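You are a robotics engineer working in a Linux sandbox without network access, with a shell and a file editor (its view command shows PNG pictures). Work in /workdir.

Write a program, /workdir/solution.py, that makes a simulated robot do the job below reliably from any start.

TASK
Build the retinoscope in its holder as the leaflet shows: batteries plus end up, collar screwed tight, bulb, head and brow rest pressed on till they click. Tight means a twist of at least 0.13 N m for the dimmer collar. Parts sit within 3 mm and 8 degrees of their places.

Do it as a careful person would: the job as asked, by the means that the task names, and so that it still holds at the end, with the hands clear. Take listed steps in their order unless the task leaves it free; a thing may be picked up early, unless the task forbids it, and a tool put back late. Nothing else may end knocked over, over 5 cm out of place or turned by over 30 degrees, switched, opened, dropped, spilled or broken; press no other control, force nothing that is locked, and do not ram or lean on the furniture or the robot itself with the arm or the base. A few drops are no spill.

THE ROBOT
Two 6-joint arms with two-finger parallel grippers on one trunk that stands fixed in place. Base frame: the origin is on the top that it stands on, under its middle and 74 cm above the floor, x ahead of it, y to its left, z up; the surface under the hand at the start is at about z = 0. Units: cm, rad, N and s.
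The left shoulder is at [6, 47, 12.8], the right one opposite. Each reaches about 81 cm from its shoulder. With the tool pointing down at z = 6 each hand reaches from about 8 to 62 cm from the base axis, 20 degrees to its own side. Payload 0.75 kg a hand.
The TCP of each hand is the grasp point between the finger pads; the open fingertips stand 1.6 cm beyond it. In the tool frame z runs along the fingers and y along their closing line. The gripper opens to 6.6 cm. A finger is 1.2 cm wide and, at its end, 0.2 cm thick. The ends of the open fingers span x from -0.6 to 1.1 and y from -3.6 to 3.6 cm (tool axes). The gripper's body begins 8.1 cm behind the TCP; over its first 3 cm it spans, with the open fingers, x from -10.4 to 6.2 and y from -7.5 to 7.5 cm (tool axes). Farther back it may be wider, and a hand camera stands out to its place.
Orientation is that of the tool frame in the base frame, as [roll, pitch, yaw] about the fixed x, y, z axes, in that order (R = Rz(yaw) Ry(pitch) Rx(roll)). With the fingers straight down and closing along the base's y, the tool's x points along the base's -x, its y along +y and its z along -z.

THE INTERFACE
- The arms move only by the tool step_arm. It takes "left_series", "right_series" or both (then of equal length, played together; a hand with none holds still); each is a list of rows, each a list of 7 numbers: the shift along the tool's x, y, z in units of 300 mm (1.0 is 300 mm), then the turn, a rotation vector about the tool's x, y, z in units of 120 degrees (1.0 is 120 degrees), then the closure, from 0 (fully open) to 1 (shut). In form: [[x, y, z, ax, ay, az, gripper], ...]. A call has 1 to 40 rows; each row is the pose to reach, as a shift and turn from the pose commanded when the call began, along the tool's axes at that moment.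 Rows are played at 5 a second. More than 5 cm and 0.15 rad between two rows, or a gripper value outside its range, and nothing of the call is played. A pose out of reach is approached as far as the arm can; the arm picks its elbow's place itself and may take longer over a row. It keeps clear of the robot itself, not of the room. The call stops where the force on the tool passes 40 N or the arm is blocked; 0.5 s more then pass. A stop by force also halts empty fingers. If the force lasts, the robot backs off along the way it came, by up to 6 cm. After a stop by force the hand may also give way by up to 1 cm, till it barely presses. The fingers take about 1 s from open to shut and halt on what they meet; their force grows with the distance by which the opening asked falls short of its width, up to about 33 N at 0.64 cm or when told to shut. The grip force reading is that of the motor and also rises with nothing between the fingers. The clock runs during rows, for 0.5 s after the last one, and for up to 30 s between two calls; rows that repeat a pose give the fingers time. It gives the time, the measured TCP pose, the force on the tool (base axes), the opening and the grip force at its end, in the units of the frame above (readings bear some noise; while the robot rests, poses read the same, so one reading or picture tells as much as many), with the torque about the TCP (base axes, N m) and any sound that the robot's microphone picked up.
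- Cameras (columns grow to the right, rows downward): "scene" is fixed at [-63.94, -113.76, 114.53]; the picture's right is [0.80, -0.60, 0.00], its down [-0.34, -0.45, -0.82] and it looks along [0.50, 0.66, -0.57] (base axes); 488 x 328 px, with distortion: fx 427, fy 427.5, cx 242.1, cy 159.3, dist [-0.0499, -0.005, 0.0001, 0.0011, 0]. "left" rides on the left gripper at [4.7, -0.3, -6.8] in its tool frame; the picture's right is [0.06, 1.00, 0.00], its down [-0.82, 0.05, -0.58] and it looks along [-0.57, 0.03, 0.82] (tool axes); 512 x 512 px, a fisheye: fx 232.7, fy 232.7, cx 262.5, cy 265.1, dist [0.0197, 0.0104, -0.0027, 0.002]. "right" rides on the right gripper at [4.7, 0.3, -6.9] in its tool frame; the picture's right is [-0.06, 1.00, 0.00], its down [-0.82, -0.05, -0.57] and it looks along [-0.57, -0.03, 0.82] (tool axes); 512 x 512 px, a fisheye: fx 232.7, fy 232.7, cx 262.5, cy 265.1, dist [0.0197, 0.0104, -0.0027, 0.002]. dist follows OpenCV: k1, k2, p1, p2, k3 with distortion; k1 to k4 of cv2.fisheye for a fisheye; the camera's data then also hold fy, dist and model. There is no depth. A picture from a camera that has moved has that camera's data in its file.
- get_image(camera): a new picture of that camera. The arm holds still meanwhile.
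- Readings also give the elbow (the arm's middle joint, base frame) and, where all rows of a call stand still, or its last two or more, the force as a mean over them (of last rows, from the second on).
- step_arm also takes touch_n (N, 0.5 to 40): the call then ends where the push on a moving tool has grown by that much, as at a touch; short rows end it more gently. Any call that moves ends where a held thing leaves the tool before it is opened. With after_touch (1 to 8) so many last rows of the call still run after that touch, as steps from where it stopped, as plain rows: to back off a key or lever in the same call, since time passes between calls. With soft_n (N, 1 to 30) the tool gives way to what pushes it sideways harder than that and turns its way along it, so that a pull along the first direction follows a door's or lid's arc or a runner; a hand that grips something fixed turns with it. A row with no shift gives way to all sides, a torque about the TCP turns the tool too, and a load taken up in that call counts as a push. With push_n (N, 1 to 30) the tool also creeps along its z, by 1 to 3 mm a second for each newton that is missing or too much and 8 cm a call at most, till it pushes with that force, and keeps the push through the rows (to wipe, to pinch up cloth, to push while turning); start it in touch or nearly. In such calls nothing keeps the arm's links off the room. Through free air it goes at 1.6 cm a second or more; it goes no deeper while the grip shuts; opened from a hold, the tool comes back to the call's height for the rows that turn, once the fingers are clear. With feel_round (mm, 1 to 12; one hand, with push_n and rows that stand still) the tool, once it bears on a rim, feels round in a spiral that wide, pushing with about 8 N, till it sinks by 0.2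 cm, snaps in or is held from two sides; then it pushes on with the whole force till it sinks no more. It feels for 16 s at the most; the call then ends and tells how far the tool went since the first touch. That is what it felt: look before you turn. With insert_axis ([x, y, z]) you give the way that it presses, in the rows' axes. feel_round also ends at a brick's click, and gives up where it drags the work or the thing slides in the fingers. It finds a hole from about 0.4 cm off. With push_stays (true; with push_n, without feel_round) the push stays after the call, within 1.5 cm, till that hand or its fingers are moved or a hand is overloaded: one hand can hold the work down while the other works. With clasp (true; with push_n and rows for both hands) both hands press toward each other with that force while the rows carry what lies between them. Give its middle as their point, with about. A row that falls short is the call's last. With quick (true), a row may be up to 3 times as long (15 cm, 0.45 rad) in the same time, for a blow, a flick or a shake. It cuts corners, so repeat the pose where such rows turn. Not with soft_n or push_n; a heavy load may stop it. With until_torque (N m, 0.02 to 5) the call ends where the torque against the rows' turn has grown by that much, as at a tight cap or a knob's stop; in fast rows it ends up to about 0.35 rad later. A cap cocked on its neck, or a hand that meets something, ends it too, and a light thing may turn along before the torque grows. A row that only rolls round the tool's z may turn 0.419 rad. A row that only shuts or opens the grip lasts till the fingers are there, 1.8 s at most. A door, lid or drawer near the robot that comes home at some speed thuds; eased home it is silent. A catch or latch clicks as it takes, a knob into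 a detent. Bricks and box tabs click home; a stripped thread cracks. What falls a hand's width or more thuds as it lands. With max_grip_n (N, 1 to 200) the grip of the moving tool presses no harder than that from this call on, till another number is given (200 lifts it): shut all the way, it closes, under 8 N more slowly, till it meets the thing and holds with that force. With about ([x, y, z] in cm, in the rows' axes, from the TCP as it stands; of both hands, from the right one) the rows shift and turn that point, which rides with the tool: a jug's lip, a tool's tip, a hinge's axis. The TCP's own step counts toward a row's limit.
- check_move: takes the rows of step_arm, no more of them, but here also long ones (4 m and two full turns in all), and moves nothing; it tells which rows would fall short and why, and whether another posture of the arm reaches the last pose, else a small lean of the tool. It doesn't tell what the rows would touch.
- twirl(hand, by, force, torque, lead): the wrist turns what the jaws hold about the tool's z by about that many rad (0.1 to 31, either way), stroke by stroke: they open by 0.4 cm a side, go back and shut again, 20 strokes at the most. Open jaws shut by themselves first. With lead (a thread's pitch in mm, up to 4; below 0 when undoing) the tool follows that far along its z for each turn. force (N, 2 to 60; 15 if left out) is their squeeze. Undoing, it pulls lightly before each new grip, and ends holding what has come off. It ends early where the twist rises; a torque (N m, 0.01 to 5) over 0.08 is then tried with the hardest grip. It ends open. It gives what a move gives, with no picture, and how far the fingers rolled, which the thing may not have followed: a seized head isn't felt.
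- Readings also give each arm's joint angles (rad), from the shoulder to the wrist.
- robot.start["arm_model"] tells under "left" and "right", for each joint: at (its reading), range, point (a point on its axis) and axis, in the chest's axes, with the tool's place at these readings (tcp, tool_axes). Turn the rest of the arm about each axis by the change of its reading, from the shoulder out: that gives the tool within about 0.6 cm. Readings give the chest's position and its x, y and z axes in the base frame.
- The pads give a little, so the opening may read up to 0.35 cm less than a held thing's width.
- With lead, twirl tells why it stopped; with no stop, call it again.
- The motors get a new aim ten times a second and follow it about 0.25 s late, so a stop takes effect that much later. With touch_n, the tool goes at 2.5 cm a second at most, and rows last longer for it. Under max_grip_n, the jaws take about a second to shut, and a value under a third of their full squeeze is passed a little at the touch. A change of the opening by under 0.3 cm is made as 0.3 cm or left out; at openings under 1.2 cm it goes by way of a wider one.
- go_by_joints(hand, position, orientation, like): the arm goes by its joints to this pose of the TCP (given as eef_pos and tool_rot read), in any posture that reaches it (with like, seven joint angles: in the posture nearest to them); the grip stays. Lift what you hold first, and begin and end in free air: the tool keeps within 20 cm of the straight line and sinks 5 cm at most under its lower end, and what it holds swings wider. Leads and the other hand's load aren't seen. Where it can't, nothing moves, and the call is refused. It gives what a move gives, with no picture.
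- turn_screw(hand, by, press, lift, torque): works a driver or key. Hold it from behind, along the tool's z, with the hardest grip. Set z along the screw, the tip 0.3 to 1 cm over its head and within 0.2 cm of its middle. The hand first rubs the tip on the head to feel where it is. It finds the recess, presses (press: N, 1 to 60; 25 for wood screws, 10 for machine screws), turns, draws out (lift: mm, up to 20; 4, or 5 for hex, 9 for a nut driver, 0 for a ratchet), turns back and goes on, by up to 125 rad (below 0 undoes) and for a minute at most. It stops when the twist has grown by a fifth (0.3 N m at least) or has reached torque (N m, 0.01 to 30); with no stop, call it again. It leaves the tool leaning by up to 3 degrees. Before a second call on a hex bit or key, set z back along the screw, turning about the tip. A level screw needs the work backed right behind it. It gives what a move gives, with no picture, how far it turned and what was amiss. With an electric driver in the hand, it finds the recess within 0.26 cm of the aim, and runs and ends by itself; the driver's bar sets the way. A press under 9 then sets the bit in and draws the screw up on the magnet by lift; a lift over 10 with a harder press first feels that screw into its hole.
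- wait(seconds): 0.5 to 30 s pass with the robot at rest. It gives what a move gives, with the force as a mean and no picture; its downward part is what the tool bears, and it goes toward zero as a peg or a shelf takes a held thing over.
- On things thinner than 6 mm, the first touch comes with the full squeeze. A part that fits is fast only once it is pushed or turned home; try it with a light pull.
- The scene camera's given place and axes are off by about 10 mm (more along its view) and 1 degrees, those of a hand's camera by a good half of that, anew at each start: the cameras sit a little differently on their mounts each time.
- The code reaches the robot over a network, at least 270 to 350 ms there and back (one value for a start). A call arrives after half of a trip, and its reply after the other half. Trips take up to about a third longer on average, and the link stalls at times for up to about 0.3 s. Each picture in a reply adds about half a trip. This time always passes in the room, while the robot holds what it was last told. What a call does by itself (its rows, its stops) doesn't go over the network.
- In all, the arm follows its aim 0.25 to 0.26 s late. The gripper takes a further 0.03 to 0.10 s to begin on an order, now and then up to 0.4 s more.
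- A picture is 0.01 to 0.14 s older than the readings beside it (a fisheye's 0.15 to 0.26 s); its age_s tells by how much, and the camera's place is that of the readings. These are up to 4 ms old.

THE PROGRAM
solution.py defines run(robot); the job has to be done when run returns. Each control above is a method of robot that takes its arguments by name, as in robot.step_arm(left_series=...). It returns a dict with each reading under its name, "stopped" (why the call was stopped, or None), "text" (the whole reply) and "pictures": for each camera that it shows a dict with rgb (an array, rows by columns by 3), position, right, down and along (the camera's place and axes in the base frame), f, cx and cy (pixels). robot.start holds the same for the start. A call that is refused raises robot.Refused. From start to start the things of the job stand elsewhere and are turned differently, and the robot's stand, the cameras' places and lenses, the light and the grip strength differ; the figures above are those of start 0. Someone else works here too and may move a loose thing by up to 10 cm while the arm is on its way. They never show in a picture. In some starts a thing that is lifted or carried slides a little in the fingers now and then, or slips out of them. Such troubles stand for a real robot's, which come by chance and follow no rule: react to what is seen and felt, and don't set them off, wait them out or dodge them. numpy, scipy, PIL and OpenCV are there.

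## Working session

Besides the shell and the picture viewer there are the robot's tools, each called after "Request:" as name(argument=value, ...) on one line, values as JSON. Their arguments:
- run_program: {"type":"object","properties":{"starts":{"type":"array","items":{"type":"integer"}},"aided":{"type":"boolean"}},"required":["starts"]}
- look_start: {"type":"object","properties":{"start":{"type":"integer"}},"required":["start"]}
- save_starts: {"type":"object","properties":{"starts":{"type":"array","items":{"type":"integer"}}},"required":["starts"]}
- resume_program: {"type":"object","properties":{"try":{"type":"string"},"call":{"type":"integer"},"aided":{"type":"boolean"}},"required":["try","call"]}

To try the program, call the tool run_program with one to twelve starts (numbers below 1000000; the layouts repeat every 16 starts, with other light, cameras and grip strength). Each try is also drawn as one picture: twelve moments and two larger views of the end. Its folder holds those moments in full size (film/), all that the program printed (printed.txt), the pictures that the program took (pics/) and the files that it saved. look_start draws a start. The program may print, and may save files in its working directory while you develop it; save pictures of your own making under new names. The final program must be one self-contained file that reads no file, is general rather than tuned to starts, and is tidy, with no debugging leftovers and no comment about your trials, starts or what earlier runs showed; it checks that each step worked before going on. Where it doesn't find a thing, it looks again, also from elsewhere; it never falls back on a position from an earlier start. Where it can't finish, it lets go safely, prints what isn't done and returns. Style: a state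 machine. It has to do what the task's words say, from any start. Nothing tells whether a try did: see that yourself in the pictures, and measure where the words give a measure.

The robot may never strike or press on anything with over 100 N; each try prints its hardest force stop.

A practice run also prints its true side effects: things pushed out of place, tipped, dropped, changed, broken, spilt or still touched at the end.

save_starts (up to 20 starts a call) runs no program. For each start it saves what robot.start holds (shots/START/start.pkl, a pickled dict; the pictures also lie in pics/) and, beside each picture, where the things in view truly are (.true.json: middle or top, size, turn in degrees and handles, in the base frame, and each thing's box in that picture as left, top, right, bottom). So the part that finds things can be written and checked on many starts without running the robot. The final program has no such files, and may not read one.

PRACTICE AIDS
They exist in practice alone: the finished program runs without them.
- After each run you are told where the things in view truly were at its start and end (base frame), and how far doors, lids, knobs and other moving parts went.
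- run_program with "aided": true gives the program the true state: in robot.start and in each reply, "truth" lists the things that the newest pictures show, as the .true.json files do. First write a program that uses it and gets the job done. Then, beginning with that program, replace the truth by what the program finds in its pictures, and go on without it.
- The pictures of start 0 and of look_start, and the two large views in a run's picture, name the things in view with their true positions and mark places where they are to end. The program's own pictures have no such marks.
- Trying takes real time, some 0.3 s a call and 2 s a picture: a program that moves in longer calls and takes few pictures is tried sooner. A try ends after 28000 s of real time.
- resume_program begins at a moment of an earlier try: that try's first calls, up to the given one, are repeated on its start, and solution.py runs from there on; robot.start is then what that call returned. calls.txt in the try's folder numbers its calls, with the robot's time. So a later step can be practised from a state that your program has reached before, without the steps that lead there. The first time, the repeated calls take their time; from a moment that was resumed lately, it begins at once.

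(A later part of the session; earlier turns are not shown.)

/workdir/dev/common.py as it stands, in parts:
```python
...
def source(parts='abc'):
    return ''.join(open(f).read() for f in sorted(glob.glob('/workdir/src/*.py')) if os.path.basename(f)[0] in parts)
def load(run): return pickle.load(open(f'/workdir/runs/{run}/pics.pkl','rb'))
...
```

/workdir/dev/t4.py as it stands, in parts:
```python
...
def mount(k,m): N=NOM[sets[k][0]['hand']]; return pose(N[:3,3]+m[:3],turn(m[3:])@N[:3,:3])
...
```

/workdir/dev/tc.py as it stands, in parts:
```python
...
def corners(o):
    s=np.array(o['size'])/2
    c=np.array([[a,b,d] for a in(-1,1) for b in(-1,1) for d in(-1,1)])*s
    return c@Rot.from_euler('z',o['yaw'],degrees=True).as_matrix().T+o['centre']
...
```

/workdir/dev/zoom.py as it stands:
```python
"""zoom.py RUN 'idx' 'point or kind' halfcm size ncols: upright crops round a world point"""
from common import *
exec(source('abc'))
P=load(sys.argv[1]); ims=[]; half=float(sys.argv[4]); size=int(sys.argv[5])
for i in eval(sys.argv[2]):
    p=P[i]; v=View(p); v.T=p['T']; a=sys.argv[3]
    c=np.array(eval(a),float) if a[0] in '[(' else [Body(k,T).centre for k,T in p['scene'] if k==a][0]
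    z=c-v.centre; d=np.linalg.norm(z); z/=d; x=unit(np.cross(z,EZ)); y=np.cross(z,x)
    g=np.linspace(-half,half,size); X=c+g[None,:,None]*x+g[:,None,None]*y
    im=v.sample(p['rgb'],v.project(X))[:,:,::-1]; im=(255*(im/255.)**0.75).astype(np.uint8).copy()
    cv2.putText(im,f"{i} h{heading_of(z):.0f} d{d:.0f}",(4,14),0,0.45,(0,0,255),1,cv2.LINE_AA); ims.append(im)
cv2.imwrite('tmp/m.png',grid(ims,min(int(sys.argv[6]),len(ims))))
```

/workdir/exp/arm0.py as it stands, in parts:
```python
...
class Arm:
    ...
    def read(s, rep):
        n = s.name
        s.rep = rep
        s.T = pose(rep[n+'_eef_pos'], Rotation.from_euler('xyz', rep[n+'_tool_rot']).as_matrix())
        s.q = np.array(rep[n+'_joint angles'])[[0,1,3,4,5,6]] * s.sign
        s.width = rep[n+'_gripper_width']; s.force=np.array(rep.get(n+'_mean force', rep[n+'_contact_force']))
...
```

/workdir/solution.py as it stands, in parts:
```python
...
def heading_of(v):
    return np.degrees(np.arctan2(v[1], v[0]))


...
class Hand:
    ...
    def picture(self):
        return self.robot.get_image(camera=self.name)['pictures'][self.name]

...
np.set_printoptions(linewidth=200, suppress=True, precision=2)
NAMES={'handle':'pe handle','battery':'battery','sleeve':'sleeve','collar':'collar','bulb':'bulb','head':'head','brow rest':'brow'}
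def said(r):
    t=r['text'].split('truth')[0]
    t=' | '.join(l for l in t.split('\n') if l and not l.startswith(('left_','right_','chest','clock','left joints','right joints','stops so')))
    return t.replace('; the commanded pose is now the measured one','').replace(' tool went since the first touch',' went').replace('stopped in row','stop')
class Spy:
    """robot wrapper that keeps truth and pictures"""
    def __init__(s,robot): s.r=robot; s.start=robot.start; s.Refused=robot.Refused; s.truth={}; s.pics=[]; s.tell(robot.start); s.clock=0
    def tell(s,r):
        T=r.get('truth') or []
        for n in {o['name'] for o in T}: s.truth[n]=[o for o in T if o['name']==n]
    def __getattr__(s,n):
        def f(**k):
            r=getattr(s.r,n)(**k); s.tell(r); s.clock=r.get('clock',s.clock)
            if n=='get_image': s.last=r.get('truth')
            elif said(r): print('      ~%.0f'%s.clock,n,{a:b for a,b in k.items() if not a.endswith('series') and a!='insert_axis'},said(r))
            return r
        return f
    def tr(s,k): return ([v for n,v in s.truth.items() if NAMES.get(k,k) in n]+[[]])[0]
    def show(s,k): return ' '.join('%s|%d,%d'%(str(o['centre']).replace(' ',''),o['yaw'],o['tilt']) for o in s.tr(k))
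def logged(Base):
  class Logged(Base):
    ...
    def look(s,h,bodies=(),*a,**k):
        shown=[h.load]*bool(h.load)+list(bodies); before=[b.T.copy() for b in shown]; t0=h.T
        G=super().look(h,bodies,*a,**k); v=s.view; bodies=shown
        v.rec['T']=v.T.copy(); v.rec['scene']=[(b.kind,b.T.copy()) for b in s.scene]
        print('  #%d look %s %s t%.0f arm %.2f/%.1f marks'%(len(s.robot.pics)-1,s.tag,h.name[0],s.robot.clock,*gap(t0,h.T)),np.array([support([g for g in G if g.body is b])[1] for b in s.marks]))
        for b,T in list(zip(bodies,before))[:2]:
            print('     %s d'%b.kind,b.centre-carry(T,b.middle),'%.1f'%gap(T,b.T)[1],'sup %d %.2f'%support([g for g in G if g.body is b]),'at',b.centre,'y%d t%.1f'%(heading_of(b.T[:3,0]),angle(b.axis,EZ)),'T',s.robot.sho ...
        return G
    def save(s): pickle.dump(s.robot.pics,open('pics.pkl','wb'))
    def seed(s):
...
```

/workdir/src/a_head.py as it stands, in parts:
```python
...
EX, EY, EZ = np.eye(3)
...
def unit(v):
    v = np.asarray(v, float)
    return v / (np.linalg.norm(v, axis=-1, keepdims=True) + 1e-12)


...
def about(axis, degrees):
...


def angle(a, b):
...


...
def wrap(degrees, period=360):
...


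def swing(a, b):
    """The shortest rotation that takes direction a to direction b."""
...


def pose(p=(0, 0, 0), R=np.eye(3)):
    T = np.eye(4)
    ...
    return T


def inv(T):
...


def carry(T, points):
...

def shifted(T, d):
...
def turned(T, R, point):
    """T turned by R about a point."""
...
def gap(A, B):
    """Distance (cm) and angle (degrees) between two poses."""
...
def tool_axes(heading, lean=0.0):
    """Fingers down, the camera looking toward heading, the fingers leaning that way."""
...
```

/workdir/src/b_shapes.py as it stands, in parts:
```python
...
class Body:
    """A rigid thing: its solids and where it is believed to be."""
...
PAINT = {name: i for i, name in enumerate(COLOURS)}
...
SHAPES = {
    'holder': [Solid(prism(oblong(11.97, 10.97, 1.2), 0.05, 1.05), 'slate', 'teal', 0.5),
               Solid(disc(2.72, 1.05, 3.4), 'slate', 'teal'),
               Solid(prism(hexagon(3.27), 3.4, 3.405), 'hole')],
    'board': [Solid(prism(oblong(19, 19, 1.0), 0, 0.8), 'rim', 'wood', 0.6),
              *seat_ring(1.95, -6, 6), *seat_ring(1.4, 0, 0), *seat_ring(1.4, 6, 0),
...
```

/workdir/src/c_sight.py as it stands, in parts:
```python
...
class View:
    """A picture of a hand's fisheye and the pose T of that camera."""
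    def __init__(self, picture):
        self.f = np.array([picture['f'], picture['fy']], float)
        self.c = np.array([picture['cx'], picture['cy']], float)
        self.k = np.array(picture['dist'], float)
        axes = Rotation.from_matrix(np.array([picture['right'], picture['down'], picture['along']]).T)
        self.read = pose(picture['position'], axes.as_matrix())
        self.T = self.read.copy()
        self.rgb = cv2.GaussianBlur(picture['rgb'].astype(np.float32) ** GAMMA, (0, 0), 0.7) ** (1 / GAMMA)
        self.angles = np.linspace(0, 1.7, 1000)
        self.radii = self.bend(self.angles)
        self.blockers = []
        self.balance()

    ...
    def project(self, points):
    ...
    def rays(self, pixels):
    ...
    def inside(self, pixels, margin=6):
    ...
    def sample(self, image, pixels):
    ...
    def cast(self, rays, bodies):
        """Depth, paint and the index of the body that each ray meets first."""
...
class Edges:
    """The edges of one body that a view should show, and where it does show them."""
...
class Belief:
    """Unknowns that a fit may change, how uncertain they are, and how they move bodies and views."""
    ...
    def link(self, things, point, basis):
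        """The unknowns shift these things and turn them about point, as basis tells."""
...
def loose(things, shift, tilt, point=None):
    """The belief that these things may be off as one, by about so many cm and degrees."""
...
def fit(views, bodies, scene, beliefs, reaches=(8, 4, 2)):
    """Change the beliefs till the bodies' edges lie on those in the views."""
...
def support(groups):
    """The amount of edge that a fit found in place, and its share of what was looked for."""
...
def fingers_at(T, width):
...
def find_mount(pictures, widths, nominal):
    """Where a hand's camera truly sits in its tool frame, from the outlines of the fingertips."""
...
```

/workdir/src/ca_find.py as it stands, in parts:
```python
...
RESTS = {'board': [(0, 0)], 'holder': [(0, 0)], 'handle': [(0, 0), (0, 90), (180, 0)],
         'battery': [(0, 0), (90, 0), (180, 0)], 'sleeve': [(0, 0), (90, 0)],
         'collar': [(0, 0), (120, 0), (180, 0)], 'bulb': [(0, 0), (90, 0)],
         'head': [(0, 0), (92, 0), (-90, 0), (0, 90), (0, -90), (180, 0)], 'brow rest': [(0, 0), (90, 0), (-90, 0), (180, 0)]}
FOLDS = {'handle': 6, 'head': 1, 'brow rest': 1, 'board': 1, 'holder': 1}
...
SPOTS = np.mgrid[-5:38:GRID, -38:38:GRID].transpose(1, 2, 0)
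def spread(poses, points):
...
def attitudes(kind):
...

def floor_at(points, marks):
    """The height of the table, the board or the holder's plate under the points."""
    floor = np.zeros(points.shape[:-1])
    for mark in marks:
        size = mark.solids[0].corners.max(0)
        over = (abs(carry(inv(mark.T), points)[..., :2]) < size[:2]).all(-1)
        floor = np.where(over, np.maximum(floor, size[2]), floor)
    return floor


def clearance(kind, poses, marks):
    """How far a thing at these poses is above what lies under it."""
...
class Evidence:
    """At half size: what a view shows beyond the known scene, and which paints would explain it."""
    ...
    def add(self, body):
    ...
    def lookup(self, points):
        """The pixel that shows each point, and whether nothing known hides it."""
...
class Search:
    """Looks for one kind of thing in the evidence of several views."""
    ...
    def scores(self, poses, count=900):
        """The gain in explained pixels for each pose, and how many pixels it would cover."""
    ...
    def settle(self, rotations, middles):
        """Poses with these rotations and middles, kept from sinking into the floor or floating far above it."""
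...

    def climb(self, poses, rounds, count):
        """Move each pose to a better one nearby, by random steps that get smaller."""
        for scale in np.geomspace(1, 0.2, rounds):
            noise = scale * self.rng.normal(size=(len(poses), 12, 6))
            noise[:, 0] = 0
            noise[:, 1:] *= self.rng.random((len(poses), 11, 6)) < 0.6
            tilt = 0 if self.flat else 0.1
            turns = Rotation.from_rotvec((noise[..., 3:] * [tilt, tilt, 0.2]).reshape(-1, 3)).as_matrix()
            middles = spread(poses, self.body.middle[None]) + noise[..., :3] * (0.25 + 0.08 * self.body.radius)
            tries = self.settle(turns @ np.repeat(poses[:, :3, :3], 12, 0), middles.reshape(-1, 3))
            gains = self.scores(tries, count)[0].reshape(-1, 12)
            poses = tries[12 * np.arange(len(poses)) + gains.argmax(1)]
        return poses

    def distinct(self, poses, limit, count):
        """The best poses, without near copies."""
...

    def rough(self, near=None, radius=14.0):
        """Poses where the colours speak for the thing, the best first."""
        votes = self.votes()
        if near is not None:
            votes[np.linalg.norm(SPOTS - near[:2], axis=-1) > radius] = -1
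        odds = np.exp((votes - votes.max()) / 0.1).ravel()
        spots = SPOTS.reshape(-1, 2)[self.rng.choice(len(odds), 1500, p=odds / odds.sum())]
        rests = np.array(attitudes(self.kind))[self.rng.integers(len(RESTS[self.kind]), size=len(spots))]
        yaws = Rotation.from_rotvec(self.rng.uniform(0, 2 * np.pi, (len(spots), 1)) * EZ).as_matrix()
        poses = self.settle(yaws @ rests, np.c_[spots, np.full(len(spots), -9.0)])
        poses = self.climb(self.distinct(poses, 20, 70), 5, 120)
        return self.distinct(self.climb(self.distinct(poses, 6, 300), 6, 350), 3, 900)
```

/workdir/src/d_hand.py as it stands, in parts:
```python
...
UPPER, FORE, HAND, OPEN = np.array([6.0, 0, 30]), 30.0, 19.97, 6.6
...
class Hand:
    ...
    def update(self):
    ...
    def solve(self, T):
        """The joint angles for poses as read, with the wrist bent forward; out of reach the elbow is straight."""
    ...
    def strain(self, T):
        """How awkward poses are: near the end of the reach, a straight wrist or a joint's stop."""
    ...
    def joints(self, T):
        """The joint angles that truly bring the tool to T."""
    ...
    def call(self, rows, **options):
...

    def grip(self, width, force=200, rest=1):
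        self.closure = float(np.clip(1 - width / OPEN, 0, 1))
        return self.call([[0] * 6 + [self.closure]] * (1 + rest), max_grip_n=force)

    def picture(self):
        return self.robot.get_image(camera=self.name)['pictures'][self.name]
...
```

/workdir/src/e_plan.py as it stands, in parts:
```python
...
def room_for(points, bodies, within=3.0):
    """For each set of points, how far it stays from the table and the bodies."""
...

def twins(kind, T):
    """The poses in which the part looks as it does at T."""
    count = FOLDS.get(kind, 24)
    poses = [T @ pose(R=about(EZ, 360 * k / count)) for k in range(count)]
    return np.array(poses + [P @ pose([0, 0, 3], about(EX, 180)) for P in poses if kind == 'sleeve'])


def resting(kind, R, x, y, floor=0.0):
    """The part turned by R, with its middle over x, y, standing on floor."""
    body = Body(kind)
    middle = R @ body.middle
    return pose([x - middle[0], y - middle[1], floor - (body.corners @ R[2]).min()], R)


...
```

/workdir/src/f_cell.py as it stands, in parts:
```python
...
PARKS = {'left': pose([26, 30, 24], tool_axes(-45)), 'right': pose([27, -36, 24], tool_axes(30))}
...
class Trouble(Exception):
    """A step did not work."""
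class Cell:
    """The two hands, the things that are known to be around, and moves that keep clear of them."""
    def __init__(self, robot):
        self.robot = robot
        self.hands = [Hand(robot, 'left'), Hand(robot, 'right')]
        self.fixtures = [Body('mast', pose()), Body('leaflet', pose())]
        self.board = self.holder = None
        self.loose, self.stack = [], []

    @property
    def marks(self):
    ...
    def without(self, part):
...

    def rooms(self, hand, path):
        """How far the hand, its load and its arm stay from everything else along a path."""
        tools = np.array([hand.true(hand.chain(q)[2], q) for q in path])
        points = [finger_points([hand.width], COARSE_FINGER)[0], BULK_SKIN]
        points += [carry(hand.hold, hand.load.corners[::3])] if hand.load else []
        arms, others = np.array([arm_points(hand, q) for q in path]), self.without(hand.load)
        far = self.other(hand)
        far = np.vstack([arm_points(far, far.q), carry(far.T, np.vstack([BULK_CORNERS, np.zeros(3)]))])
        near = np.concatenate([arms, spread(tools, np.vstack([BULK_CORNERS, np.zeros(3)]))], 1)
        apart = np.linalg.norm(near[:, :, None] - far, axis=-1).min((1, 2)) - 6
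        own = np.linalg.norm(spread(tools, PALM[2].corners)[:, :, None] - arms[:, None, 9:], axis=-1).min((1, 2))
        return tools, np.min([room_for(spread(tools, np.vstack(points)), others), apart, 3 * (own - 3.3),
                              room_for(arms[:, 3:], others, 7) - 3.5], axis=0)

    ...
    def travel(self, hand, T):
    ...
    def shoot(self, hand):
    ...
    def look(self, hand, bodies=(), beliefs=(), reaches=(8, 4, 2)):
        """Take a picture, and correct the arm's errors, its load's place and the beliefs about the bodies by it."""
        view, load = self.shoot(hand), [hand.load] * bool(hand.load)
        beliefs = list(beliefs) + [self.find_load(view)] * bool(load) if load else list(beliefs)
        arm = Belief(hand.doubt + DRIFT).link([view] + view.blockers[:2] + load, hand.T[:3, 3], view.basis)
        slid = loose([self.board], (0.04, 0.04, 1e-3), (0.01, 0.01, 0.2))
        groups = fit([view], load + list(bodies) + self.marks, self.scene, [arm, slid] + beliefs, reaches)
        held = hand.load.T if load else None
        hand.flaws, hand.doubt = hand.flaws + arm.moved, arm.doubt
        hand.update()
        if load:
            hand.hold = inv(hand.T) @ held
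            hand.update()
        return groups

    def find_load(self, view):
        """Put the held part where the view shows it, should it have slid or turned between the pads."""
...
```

```bash
cd /workdir; python3 - <<'E'
s=open('src/ca_find.py').read()
a=s.index("    def rough(")
s=s[:a]+'''    def rough(self, near=None, radius=14.0):
        """The pose that the colours speak for most."""
        votes = self.votes()
        if near is not None:
            votes[np.linalg.norm(SPOTS - near[:2], axis=-1) > radius] = -1
        odds = np.exp((votes - votes.max()) / 0.1).ravel()
        spots = SPOTS.reshape(-1, 2)[self.rng.choice(len(odds), 1500, p=odds / odds.sum())]
        rests = np.array(attitudes(self.kind))[self.rng.integers(len(RESTS[self.kind]), size=len(spots))]
        yaws = Rotation.from_rotvec(self.rng.uniform(0, 2 * np.pi, (len(spots), 1)) * EZ).as_matrix()
        poses = self.settle(yaws @ rests, np.c_[spots, np.full(len(spots), -9.0)])
        poses = self.climb(self.distinct(poses, 20, 70), 5, 120)
        return self.distinct(self.climb(self.distinct(poses, 6, 300), 6, 350), 1, 900)[0]

    def rivals(self, T):
        """Poses at the place of T in each way of resting, and those that differ from them in details only."""
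        middle, poses = carry(T, self.body.middle), [T]
        for R in attitudes(self.kind):
            yaws = range(0, 360, 20) if abs(R[2, 2]) < 0.9 or self.kind in FOLDS else [0]
            tries = self.settle(np.array([about(EZ, yaw) @ R for yaw in yaws]), middle * [1, 1, -1])
            poses += list(self.climb(self.distinct(tries, 2, 200), 5, 200, tilt=0.03))
        gains = self.scores(np.array(poses))[0]
        poses = self.distinct(np.array(poses)[gains >= gains.max() - 0.45 * abs(gains.max())], 7, 900)
        flips = {'head': [about(EZ, 180)], 'brow rest': [about(EZ, 180)], 'handle': [about(EY, 180)], 'bulb': [about(EY, 180)]}
        poses = list(poses) + [turned(poses[0], poses[0][:3, :3] @ R @ poses[0][:3, :3].T, carry(poses[0], self.body.middle))
                               for R in flips.get(self.kind, [])]
        return self.distinct(np.array(poses), 9, 900)

    def sharpen(self, T):
        """Fit the edges from T on; where the thing then lies flat, lay it exactly so."""
        body, views = Body(self.kind, T), [e.view for e in self.evidence]
        views = sorted(views, key=lambda v: -Edges(v, body, self.scene + [body] + v.blockers).weights.sum())[:4]
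        scene = self.scene + [body]
        groups = fit(views, [body], scene, [loose([body], 0.35, 7)], (6, 3, 2))
        ups = [P[2] for R in attitudes(self.kind) for P in twins(self.kind, pose(R=R), 72)[:, :3, :3]]
        up = max(ups, key=lambda u: u @ body.T[2, :3])
        level = turned(body.T, swing(body.T[:3, :3] @ up, EZ), body.centre)
        height = clearance(self.kind, level, self.marks)
        if angle(body.T[:3, :3] @ up, EZ) < 9 and abs(height) < 0.4:
            free, body.T = body.T, shifted(level, -height * EZ)
            flat = fit(views, [body], scene, [loose([body], (0.2, 0.2, 0.04), (0.1, 0.1, 5))], (4, 3, 2))
            found, body.T, level = support(flat)[0], free, body.T
            if found > 0.93 * support(groups)[0]:
                groups, body.T = flat, level
        gain, pixels = self.scores(body.T[None])[:, 0]
        body.found, body.share = support(groups)
        body.gain, body.fill = gain, gain / (pixels + 50)
        return body

    def best(self, near=None):
        self.tried = [self.sharpen(T) for T in self.rivals(self.rough(near))]
        return max(self.tried, key=lambda b: b.found * b.share + b.gain / 100)
'''
s=s.replace("def climb(self, poses, rounds, count):","def climb(self, poses, rounds, count, tilt=0.1):").replace("            tilt = 0 if self.flat else 0.1\n","").replace("* [tilt, tilt, 0.2])","* [tilt * (not self.flat), tilt * (not self.flat), 0.2])")
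s=s.replace('''def floor_at(''','''def twins(kind, T, steps=24):
    """The poses in which the part looks as it does at T."""
    count = FOLDS.get(kind, steps)
    poses = [T @ pose(R=about(EZ, 360 * k / count)) for k in range(count)]
    return np.array(poses + [P @ pose([0, 0, 3], about(EX, 180)) for P in poses if kind == 'sleeve'])


def floor_at(''')
s+='''

def label_side(holder, views):
    """How much brighter the holder's plate is along its front, where the label belongs, than along its back."""
    strip = np.mgrid[-3:3:0.1, 3.7:4.8:0.1, 1.05:1.06].reshape(3, -1).T
    total = 0.0
    for view in views:
        light = []
        for side in (-1, 1):
            points = carry(holder.T, strip * [1, side, 1])
            pixels = view.project(points)
            seen = view.inside(pixels) & (view.cast(view.rays(pixels), [holder] + view.blockers)[1] == PAINT['teal'])
            if seen.mean() > 0.6:
                grey = view.sample(view.rgb, pixels[seen][None])[0].min(-1)
                light.append(np.log(np.percentile(grey, 90) / np.percentile(grey, 20)))
        total += np.clip(light[0] - light[1], -0.5, 0.5) if len(light) == 2 else 0
    return total
'''
open('src/ca_find.py','w').write(s)
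s=open('src/e_plan.py').read()
a=s.index("def twins("); b=s.index("def resting(")
open('src/e_plan.py','w').write(s[:a]+s[b:])

s=open('src/f_cell.py').read()
s=s.replace("        self.loose, self.stack = [], []\n","        self.loose, self.stack = [], []\n        self.unseen = 0.0       # the height up to which there may be things that are not known\n")
s=s.replace("""        return tools, np.min([room_for(spread(tools, np.vstack(points)), others), apart, 3 * (own - 3.3),
""","""        points = spread(tools, np.vstack(points))
        return tools, np.min([room_for(points, others), points[..., 2].min(1) - self.unseen, apart, 3 * (own - 3.3),
""")
s+='''
    def gaze(self, hand, point, heading, lean, distance):
        """The tool's pose from which the camera sees the point, clear of the fingers."""
        R = tool_axes(heading, lean)
        return pose(point - R @ (distance * SIGHTLINE + hand.mount[:3, 3]), R)

    def free(self, hand, T):
        return np.isfinite(hand.strain(T)) and self.rooms(hand, [hand.joints(T)], alone=True)[1][0] > 2.2

    def survey(self):
        """Look over the table with both hands; find the board, the holder and the errors of the arms."""
        self.unseen, views = max([12.0] + [b.corners[:, 2].max() + b.T[2, 3] for b in self.stack]), []
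        for hand in self.hands:
            pictures, widths = [], []
            for x, y, heading, lean, distance in OVERVIEWS[hand.name]:
                places = (self.gaze(hand, np.array([x, y, 0]), heading, lean, distance + more) for more in range(0, 16, 3))
                T = next((T for T in places if self.free(hand, T)), None)
                if T is not None:
                    self.travel(hand, T)
                    views.append(self.shoot(hand))
                    pictures, widths = pictures + [views[-1].picture], widths + [hand.width]
            if hand.mount is hand.nominal:
                hand.grip(3.0)
                hand.mount = find_mount(pictures + [hand.picture()], widths + [hand.width], hand.nominal)
                hand.grip(OPEN)
        self.find_marks(views)
        return views

    def find_marks(self, views):
        for view in views:
            view.T = view.tool @ view.hand.mount
        evidence = [Evidence(view, self.fixtures) for view in views]
        marks = [Body(kind, Search(kind, evidence, []).rough(), SHAPES[kind][:count]) for kind, count in (('board', 1), ('holder', 2))]
        arms = [Belief(hand.doubt) for hand in self.hands]
        for view in views:
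            arms[self.hands.index(view.hand)].link([view] + view.blockers[:2], view.tool[:3, 3], view.basis)

        def level(mark):
            return loose([mark], (1.5, 1.5, 1e-3), (0.01, 0.01, 8))

        fit(views, marks, self.fixtures + marks, arms + [level(b) for b in marks], (32, 24, 16, 10, 6, 4))
        for k, mark in enumerate(marks):
            tries = [Body(mark.kind, mark.T @ pose(R=about(EZ, yaw))) for yaw in range(0, 360 if k == 0 else 180, 90)]
            marks[k] = max(tries, key=lambda b: np.prod(support(fit(views, [b], self.fixtures + [b], [level(b)], (5, 3)))))
        shakes = [loose([view] + view.blockers[:2], 0.04, 0.1, view.tool[:3, 3]) for view in views]
        groups = fit(views, marks, self.fixtures + marks, arms + shakes + [level(b) for b in marks], (5, 3, 2))
        self.shares = [support([g for g in groups if g.body is mark])[1] for mark in marks]
        if min(self.shares) < 0.2:
            raise Trouble('the board and the holder are not both seen')
        if label_side(marks[1], views) < 0:
            marks[1].T = marks[1].T @ pose(R=about(EZ, 180))
        for hand, arm in zip(self.hands, arms):
            hand.flaws, hand.doubt = hand.flaws + arm.moved, arm.doubt
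            hand.update()
        for part in self.stack:
            part.T = marks[1].T @ inv(self.holder.T) @ part.T
        self.board, self.holder, self.unseen = *marks, 0.0

    def find_parts(self, views, kinds):
        self.loose = []
        evidence = [Evidence(view, self.scene) for view in views]
        for kind in sorted(kinds, key=list(CONSPICUOUS).index):
            part = Search(kind, evidence, self.scene).best()
            self.loose.append(part)
            for e in evidence:
                e.add(part)

    def viewpoints(self, part):
        """A hand and two of its poses that show the part well from different sides."""
        options, points, others = [], carry(part.T, part.corners[::5]), self.without(part)
        for hand in self.hands:
            places = []
            for heading in range(0, 360, 24):
                for lean in (25, 10, -5):
                    for distance in (17, 21, 26):
                        T = self.gaze(hand, part.centre, heading, lean, distance + 0.3 * part.radius)
                        if self.free(hand, T):
                            way = points + np.linspace(0.05, 0.6, 12)[:, None, None] * (carry(T, hand.mount[:3, 3]) - points)
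                            hidden = (room_for(np.swapaxes(way, 0, 1), others, 0.5) < 0).mean()
                            places.append((hand.strain(T) + 4 * hidden + (25 - lean) / 30 + (distance - 17) / 8, heading, T))
                            break
            parked = gap(hand.T, PARKS[hand.name])[0] < 3
            for (cost, heading, A), (more, other, B) in itertools.combinations(places, 2):
                apart = min(abs(wrap(heading - other)), 130)
                options.append((cost + more + 0.3 * parked + 4 * (1 - apart / 130) ** 2, hand, [A, B]))
        if not options:
            raise Trouble(f'the {part.kind} cannot be looked at')
        _, hand, places = min(options, key=lambda option: option[0])
        return hand, sorted(places, key=lambda T: abs(hand.joints(T) - hand.q).max())

    def inspect(self, part):
        """Find the part anew from close by; it may have been moved."""
        hand, places = self.viewpoints(part)
        views, others = [], self.without(part)
        for T in places:
            self.travel(hand, T)
            hand.grip(OPEN)
            views.append(self.look(hand)[0])
        return Search(part.kind, [Evidence(view, others) for view in views], others).best(part.centre)
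'''
s=s.replace("def rooms(self, hand, path):","def rooms(self, hand, path, alone=False):").replace(".min((1, 2)) - 6\n",".min((1, 2)) - 6 + 99 * alone\n")
s=s.replace("        return groups\n\n    def find_load","        return view, groups\n\n    def find_load")
s=s.replace("""DRIFT =""","""SIGHTLINE = unit([-0.27, 0, 1])
OVERVIEWS = {'left': [(22, 8, -50, 15, 28), (18, 4, -115, 20, 30), (24, -4, -80, 25, 32)],
             'right': [(24, -8, 60, 15, 30), (14, -4, 100, 15, 31), (8, -18, 140, 5, 29), (14, -22, 20, 5, 29), (12, -22, -60, -5, 28)]}
CONSPICUOUS = ('sleeve', 'battery', 'head', 'collar', 'handle', 'bulb', 'brow rest')
DRIFT =""")
open('src/f_cell.py','w').write(s)
s=open('src/c_sight.py').read()
s=s.replace("        self.f = np.array([picture['f']","        self.picture = picture\n        self.f = np.array([picture['f']")
open('src/c_sight.py','w').write(s)
s=open('src/a_head.py').read()
open('src/a_head.py','w').write("import itertools\n\n"+s)
s=open('src/d_hand.py').read()
s=s.replace("""    def grip(self, width, force=200, rest=1):
        self.closure = float(np.clip(1 - width / OPEN, 0, 1))
        return self.call([[0] * 6 + [self.closure]] * (1 + rest), max_grip_n=force)
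""","""    def grip(self, width, force=200, rest=1):
        if width < OPEN or self.width < OPEN - 0.2:
            self.closure = float(np.clip(1 - width / OPEN, 0, 1))
            self.call([[0] * 6 + [self.closure]] * (1 + rest), max_grip_n=force)
""")
open('src/d_hand.py','w').write(s)
E
cat > dev/cover.py <<'E'
from cal import *
exec(source('ef'))
np.set_printoptions(linewidth=200,suppress=True,precision=1)
class F: start=pickle.load(open('/workdir/shots/3/start.pkl','rb'))
c=Cell(F); c.unseen=12; X=np.mgrid[36:-6:-3,24:-39:-3,1:2].reshape(3,-1).T; n=np.zeros(len(X),int)
for h in c.hands:
    for x,y,heading,lean,d in OVERVIEWS[h.name]:
        T=next((T for T in (c.gaze(h,np.array([x,y,0]),heading,lean,d+m) for m in range(0,16,3)) if c.free(h,T)),None)
        if T is None: print('none',x,y); continue
        print(h.name,T[:3,3],h.strain(T),h.solve(T))
        v=View(F.start['pictures'][h.name]); v.T=T@h.mount; v.tool=T; v.blockers=fingers_at(T,6.6)
        n+=Evidence(v,c.fixtures).lookup(X)[1]&(np.linalg.norm(X-v.centre,axis=1)<40)
print('y 24 .. -36'); [print('%3d'%x,''.join(map(str,r))) for x,r in zip(range(36,-6,-3),n.reshape(14,-1))]
E
python3 dev/cover.py
```

```text
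left [17.2 14.1 18.8] 0.0 [-1.3 -0.2  1.9  0.1  1.2 -0.5]
left [22.6 13.4 19.7] 0.0 [-1.  -0.1  1.8 -0.3  1.3  1.1]
left [21.9  9.3 20.3] 0.0 [-1.1 -0.1  1.8 -0.1  1.   0.3]
right [ 19.8 -15.7  20.7] 0.0 [ 1.2 -0.2  1.9 -0.   1.2  0.1]
right [ 15.8 -13.1  21.6] 0.0 [ 1.2 -0.2  1.8  0.1  1.3 -0.6]
right [ 11.7 -20.8  21. ] 0.0 [ 1.3 -0.3  2.   0.1  1.5 -1.2]
right [  9.7 -23.8  21. ] 0.0 [ 1.5 -0.4  2.1 -0.1  1.5  1.1]
right [ 11.4 -21.4  20.5] 0.0 [ 1.3 -0.4  2.   0.1  1.4  2.4]
y 24 .. -36
 36 111222355555431110100
 33 111323456776533222111
 30 112333456776655222211
 27 112333466777665432211
 24 122335566788765434112
 21 122335566767765544322
 18 122334456666665543332
 15 222234455766665543333
 12 122234566777555533333
  9 112225566787755433333
  6 111224555687754433322
  3 111122300057644433322
  0 111111200024444433332
 -3 111111100034444223322
```

```bash
cd /workdir; cat > exp/lab3.py <<'E'

import pickle, time, traceback
np.set_printoptions(linewidth=200, suppress=True, precision=2)
NAMES={'handle':'pe handle','battery':'battery','sleeve':'sleeve','collar':'collar','bulb':'bulb','head':'head','brow rest':'brow'}
def said(r):
    t=r['text'].split('truth')[0]
    t=' | '.join(l for l in t.split('\n') if l and not l.startswith(('left_','right_','chest','clock','left joints','right joints','stops so')))
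    return t.replace('; the commanded pose is now the measured one','').replace(' tool went since the first touch',' went').replace('stopped in row','stop').replace('it sank and bears again, or is held from two sides','sank')
class Spy:
    """robot wrapper that keeps truth and pictures"""
    def __init__(s,robot): s.r=robot; s.start=robot.start; s.Refused=robot.Refused; s.truth={}; s.pics=[]; s.tell(robot.start); s.clock=0; s.last=None; s.prev=None
    def tell(s,r):
        T=r.get('truth') or []
        for n in {o['name'] for o in T}:
            new=[o for o in T if o['name']==n]
            s.truth[n]=new+[o for o in s.truth.get(n,[]) if n=='battery' and len(new)==1 and np.linalg.norm(np.array(o['centre'])-new[0]['centre'])>0.5][:1]
    def __getattr__(s,n):
        def f(**k):
            try: r=getattr(s.r,n)(**k)
            except s.Refused as e:
                print('REFUSED',e,[np.array(v[:2]).round(3) for a,v in k.items() if a.endswith('series')],s.prev); raise
            s.tell(r); s.clock=r.get('clock',s.clock)
            if n=='get_image': s.last=r.get('truth')
            else:
                s.prev={a:b for a,b in r.items() if a.startswith(('left_','right_'))}
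                if said(r): print('      ~%.0f'%s.clock,{a:b for a,b in k.items() if not a.endswith('series') and a!='insert_axis'} or '',said(r)[:200])
            return r
        return f
    def tr(s,k): return ([v for n,v in s.truth.items() if NAMES.get(k,k) in n]+[[]])[0]
    def versus(s,b):
        O=s.tr(b.kind); me='%s y%d t%.0f'%(b.kind,heading_of(b.T[:3,0]),angle(b.axis,EZ))
        if not O: return me+' at %s no truth'%b.centre
        o=min(O,key=lambda o:np.linalg.norm(b.centre-o['centre'])); return me+' T %s y%d t%d err %s'%(str(o['centre']).replace(' ',''),o['yaw'],o['tilt'],(b.centre-o['centre']).round(2))
def logged(Base):
  class Logged(Base):
    tag=''
    def shoot(s,h):
        v=super().shoot(h)
        v.rec=dict(v.picture,tag=s.tag,hand=h.name,tool=h.reading.copy(),q=h.q.copy(),width=h.width,truth=s.robot.last,force=h.force,mount=h.mount,T=v.T.copy(),scene=[(b.kind,b.T.copy()) for b in s.scene],clock=s.robot.clock,flaws=h.flaws.copy())
        v.rec['before']=(v.rec['T'],v.rec['scene']); s.robot.pics.append(v.rec); s.view=v
        return v
    def look(s,h,bodies=(),*a,**k):
        shown=[h.load]*bool(h.load)+list(bodies); before=[b.T.copy() for b in shown]; t0=h.T
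        v,G=super().look(h,bodies,*a,**k)
        v.rec['T']=v.T.copy(); v.rec['scene']=[(b.kind,b.T.copy()) for b in s.scene]
        print('  #%d %s %s t%.0f arm %.2f/%.1f marks'%(len(s.robot.pics)-1,s.tag,h.name[0],s.robot.clock,*gap(t0,h.T)),np.array([support([g for g in G if g.body is b])[1] for b in s.marks]))
        for b,T in list(zip(shown,before))[:2]:
            if b.kind!='battery' or b not in s.stack: print('     moved %.2f/%.1f'%(np.linalg.norm(b.centre-carry(T,b.middle)),gap(T,b.T)[1]),'sup %d %.2f'%support([g for g in G if g.body is b]),s.robot.versus(b))
        return v,G
    def find_marks(s,V):
        t=time.process_time()
        try: super().find_marks(V)
        finally:
            for v in V: v.rec['T']=v.T.copy(); v.rec['mount']=v.hand.mount; v.rec['scene']=[(b.kind,b.T.copy()) for b in s.scene]
        print('marks %.0fs'%(time.process_time()-t),np.array(s.shares),*[s.robot.versus(b) for b in s.marks])
    def find_parts(s,V,kinds):
        t=time.process_time(); super().find_parts(V,kinds); print('parts %.0fs'%(time.process_time()-t))
        for b in s.loose: print('  seen %d %.2f %.2f'%(b.found,b.share,b.fill),s.robot.versus(b))
        for v in V: v.rec['scene']=[(b.kind,b.T.copy()) for b in s.scene]
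    def inspect(s,part):
        s.tag='inspect '+part.kind; b=super().inspect(part); print('  found %d %.2f %.2f'%(b.found,b.share,b.fill),s.robot.versus(b))
        for p in s.robot.pics[-2:]: p['scene']=[(o.kind,(b if o is part else o).T.copy()) for o in s.scene]; p['target']=s.scene.index(part)
        return b
    def save(s): pickle.dump(s.robot.pics,open('pics.pkl','wb'))
  return Logged
E
cat > exp/e17.py <<'E'
def run(robot):
    s=logged(Cell)(Spy(robot))
    try:
        s.tag='survey'; s.find_parts(s.survey(),['battery']+list(CONSPICUOUS))
        for b in s.loose:
            try: b.T=s.inspect(b).T
            except Trouble as e: print('TROUBLE',e)
    except Exception as e: print('CRASH',traceback.format_exc()[-900:])
    finally:
        s.save(); print(' '*3000)
E
cat src/*.py exp/lab3.py exp/e17.py > solution.py; python3 -c "import solution"; ls src
```

```text
a_head.py
b_shapes.py
c_sight.py
ca_find.py
d_hand.py
e_plan.py
f_cell.py
```

Request:
run_program(starts=[16,17], aided=true)

```text
start 16: the program ran to its end; ended at 151 s after 57 calls; force stops 0; side effects: none; picture: runs/021_start16/film.png
truly, at the start (base frame, cm): handle holder middle [18.4, 5.3, 1.7], turned 9.0 degrees; retinoscope handle middle [23.5, -0.1, 2.7], turned -25.0 degrees; battery middle [14.2, -14.7, 3.3], turned -90.0 degrees; battery middle [19.8, -15.7, 3.3], turned -172.0 degrees; focusing sleeve middle [1.9, -12.9, 1.3], turned 97.0 degrees; dimmer collar middle [19.7, -23.9, 2.3], turned -102.0 degrees; retinoscope bulb middle [18.4, -19.3, 1.4], turned 88.0 degrees; retinoscope head middle [9.6, -13.0, 2.0], turned -168.0 degrees; brow rest middle [7.1, -18.2, 1.5], turned 14.0 degrees; retinoscope leaflet middle [51.5, -7.3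, 13.3], turned -85.0 degrees; retinoscope board middle [14.2, -14.7, 1.4], turned -90.0 degrees
truly, at the end (base frame, cm): handle holder middle [18.4, 5.3, 1.7], turned 9.0 degrees; retinoscope handle middle [23.5, -0.1, 2.7], turned -25.0 degrees; battery middle [14.2, -14.7, 3.3], turned -90.0 degrees; battery middle [19.8, -15.7, 3.3], turned -172.0 degrees; focusing sleeve middle [1.9, -12.9, 1.3], turned 97.0 degrees; dimmer collar middle [19.7, -23.9, 2.3], turned -102.0 degrees; retinoscope bulb middle [18.4, -19.3, 1.4], turned 88.0 degrees; retinoscope head middle [9.6, -13.0, 2.0], turned -168.0 degrees; brow rest middle [7.1, -18.2, 1.5], turned 14.0 degrees; retinoscope board middle [14.2, -14.7, 1.4], turned -90.0 degrees; orange t-shirt middle [30.2, 48.7, 2.8], its own corners (two of the hem, then the upper outer ends) [[23.9, 50.5, 0.2], [26.7, 41.8, 0.2], [29.8, 39.1, 0.1], [25.8, 56.9, 0.1]], the middle of its top edge [40.1, 46.6, 0.2], 20% lying open

start 17: the program ran to its end; ended at 164 s after 58 calls; force stops 0; side effects: none; picture: runs/021_start17/film.png
truly, at the start (base frame, cm): handle holder middle [16.7, 8.8, 1.7], turned 31.0 degrees; retinoscope handle middle [6.1, -19.0, 6.2], turned -113.0 degrees; battery middle [21.1, -23.6, 3.3], turned 159.0 degrees; battery middle [8.4, -27.4, 1.3], turned 178.0 degrees; focusing sleeve middle [17.7, -16.5, 2.3], turned -172.0 degrees; dimmer collar middle [5.2, -24.7, 1.9], turned 96.0 degrees; retinoscope bulb middle [10.7, -12.6, 1.4], turned -96.0 degrees; retinoscope head middle [5.5, -12.9, 2.0], turned 66.0 degrees; brow rest middle [12.7, -19.4, 1.5], turned -133.0 degrees; orange t-shirt middle [30.2, 48.7, 2.8], its own corners (two of the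 hem, then the upper outer ends) [[23.9, 50.5, 0.2], [26.8, 41.8, 0.2], [29.8, 39.1, 0.1], [25.8, 56.9, 0.1]], the middle of its top edge [40.2, 46.6, 0.2], 20% lying open
truly, at the end (base frame, cm): handle holder middle [16.7, 8.8, 1.7], turned 31.0 degrees; retinoscope handle middle [6.1, -19.0, 6.2], turned -113.0 degrees; battery middle [21.1, -23.6, 3.3], turned 159.0 degrees; battery middle [8.4, -27.4, 1.3], turned 178.0 degrees; focusing sleeve middle [17.7, -16.5, 2.3], turned -172.0 degrees; dimmer collar middle [5.2, -24.7, 1.9], turned 96.0 degrees; retinoscope bulb middle [10.7, -12.6, 1.4], turned -96.0 degrees; retinoscope head middle [5.5, -12.9, 2.0], turned 66.0 degrees; brow rest middle [12.7, -19.4, 1.5], turned -133.0 degrees; retinoscope board middle [14.6, -14.6, 1.4], turned -89.0 degrees; orange t-shirt middle [30.2, 48.7, 2.8], its own corners (two of the hem, then the upper outer ends) [[23.9, 50.5, 0.2], [26.8, 41.8, 0.2], [29.8, 39.1, 0.1], [25.8, 56.9, 0.1]], the middle of its top edge [40.2, 46.6, 0.2], 20% lying open; retinoscope leaflet middle [56.5, -2.0, 13.3], turned -77.0 degrees
```

```bash
cd /workdir; for s in 16 17; do grep -v '^ *$' runs/021_start$s/printed.txt | grep -v '#' | cut -c1-200; done
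```

```text
marks 2s [0.53 0.41] board y-89 t0 T [14.2,-14.7,1.4] y-90 t0 err [ 0.31  0.23 -0.  ] holder y9 t0 T [18.4,5.3,1.7] y9 t0 err [ 0.21  0.25 -0.02]
parts 5s
  seen 44 0.42 0.75 sleeve y-83 t90 T [1.9,-12.9,1.3] y97 t90 err [0.25 0.16 0.09]
  seen 66 0.46 0.61 battery y110 t0 T [19.8,-15.7,3.3] y-172 t0 err [0.34 0.36 0.  ]
  seen 56 0.47 0.54 battery y-165 t2 T [14.2,-14.7,3.3] y-90 t0 err [0.35 0.21 0.04]
  seen 109 0.60 0.54 head y-167 t92 T [9.6,-13.0,2.0] y-168 t92 err [0.37 0.15 0.14]
  seen 84 0.43 0.45 collar y-33 t0 T [19.7,-23.9,2.3] y-102 t0 err [0.39 0.26 0.01]
  seen 47 0.25 0.18 handle y-66 t96 T [23.5,-0.1,2.7] y-25 t88 err [-0.38 -0.68  0.37]
  seen 38 0.56 0.43 bulb y-90 t90 T [18.4,-19.3,1.4] y88 t90 err [ 0.33  0.28 -0.01]
  seen 43 0.46 0.61 brow rest y13 t90 T [7.1,-18.2,1.5] y14 t90 err [ 0.34  0.28 -0.01]
  found 39 0.43 0.73 sleeve y96 t89 T [1.9,-12.9,1.3] y97 t90 err [0.25 0.25 0.03]
  found 67 0.61 0.60 battery y-93 t0 T [19.8,-15.7,3.3] y-172 t0 err [0.38 0.26 0.  ]
  found 50 0.55 0.74 battery y-6 t0 T [14.2,-14.7,3.3] y-90 t0 err [ 0.34  0.24 -0.01]
  found 61 0.47 0.60 head y-168 t91 T [9.6,-13.0,2.0] y-168 t92 err [ 0.36  0.15 -0.04]
  found 51 0.38 0.49 collar y-21 t0 T [19.7,-23.9,2.3] y-102 t0 err [0.39 0.2  0.03]
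  found 59 0.41 0.18 handle y165 t90 T [23.5,-0.1,2.7] y-25 t88 err [0.26 0.27 0.03]
  found 20 0.51 0.40 bulb y-92 t90 T [18.4,-19.3,1.4] y88 t90 err [ 0.32  0.24 -0.03]
  found 31 0.47 0.65 brow rest y13 t90 T [7.1,-18.2,1.5] y14 t90 err [ 0.32  0.23 -0.02]
marks 2s [0.51 0.53] board y-89 t0 T [14.6,-14.6,1.4] y-89 t0 err [-0.15 -0.1  -0.  ] holder y30 t0 T [16.7,8.8,1.7] y31 t0 err [-0.21 -0.1  -0.02]
parts 5s
  seen 69 0.56 0.42 sleeve y5 t0 T [17.7,-16.5,2.3] y-172 t0 err [-0.21 -0.02 -0.  ]
  seen 44 0.37 0.71 battery y-2 t90 T [8.4,-27.4,1.3] y178 t90 err [-0.25 -0.14  0.01]
  seen 59 0.44 0.48 battery y-97 t1 T [21.1,-23.6,3.3] y159 t0 err [-0.21 -0.12  0.06]
  seen 100 0.52 0.51 head y66 t92 T [5.5,-12.9,2.0] y66 t90 err [-0.22 -0.12  0.14]
  seen 57 0.35 0.43 collar y10 t12 T [5.2,-24.7,1.9] y96 t15 err [-0.19 -0.06  0.36]
  seen 131 0.52 0.16 handle y-37 t0 T [6.1,-19.0,6.2] y-113 t0 err [-0.2  -0.04  0.02]
  seen 34 0.55 0.39 bulb y-95 t90 T [10.7,-12.6,1.4] y-96 t90 err [-0.23 -0.01 -0.02]
  seen 42 0.47 0.64 brow rest y-130 t83 T [12.7,-19.4,1.5] y-133 t90 err [-0.2  -0.07 -0.01]
  found 46 0.49 0.55 sleeve y6 t0 T [17.7,-16.5,2.3] y-172 t0 err [-0.23 -0.03 -0.  ]
  found 43 0.40 0.61 battery y-2 t90 T [8.4,-27.4,1.3] y178 t90 err [-0.26 -0.13  0.03]
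  found 63 0.58 0.65 battery y1 t0 T [21.1,-23.6,3.3] y159 t0 err [-0.24 -0.12  0.03]
  found 59 0.45 0.58 head y65 t90 T [5.5,-12.9,2.0] y66 t90 err [-0.3  -0.07 -0.08]
  found 46 0.37 0.35 collar y-18 t16 T [5.2,-24.7,1.9] y96 t15 err [-0.26 -0.06  0.08]
  found 90 0.53 0.26 handle y-73 t0 T [6.1,-19.0,6.2] y-113 t0 err [-0.25 -0.09  0.03]
  found 22 0.49 0.56 bulb y-94 t90 T [10.7,-12.6,1.4] y-96 t90 err [-0.25  0.   -0.03]
  found 28 0.46 0.66 brow rest y-132 t90 T [12.7,-19.4,1.5] y-133 t90 err [-0.3  -0.18 -0.01]
```

```bash
cd /workdir
python3 - <<'E'
import pickle
for r in ('021_start16','021_start17'):
    P=pickle.load(open(f'runs/{r}/pics.pkl','rb')); print([i for i,p in enumerate(P) if 'handle' in p['tag']],len(P))
E
python3 dev/zoom.py 021_start17 "[5,6,7,18,19]" "[5.85,-19.1,1.9]" 3.2 240 5; cp tmp/m.png tmp/m1.png; python3 dev/zoom.py 021_start16 "[0,2,3,18,19]" handle 7 240 5;  python3 -c "
import cv2,numpy as np; cv2.imwrite('tmp/m.png',np.vstack([cv2.imread('tmp/m1.png'),cv2.imread('tmp/m.png')]))"
```

```text
[18, 19] 24
[18, 19] 24
```

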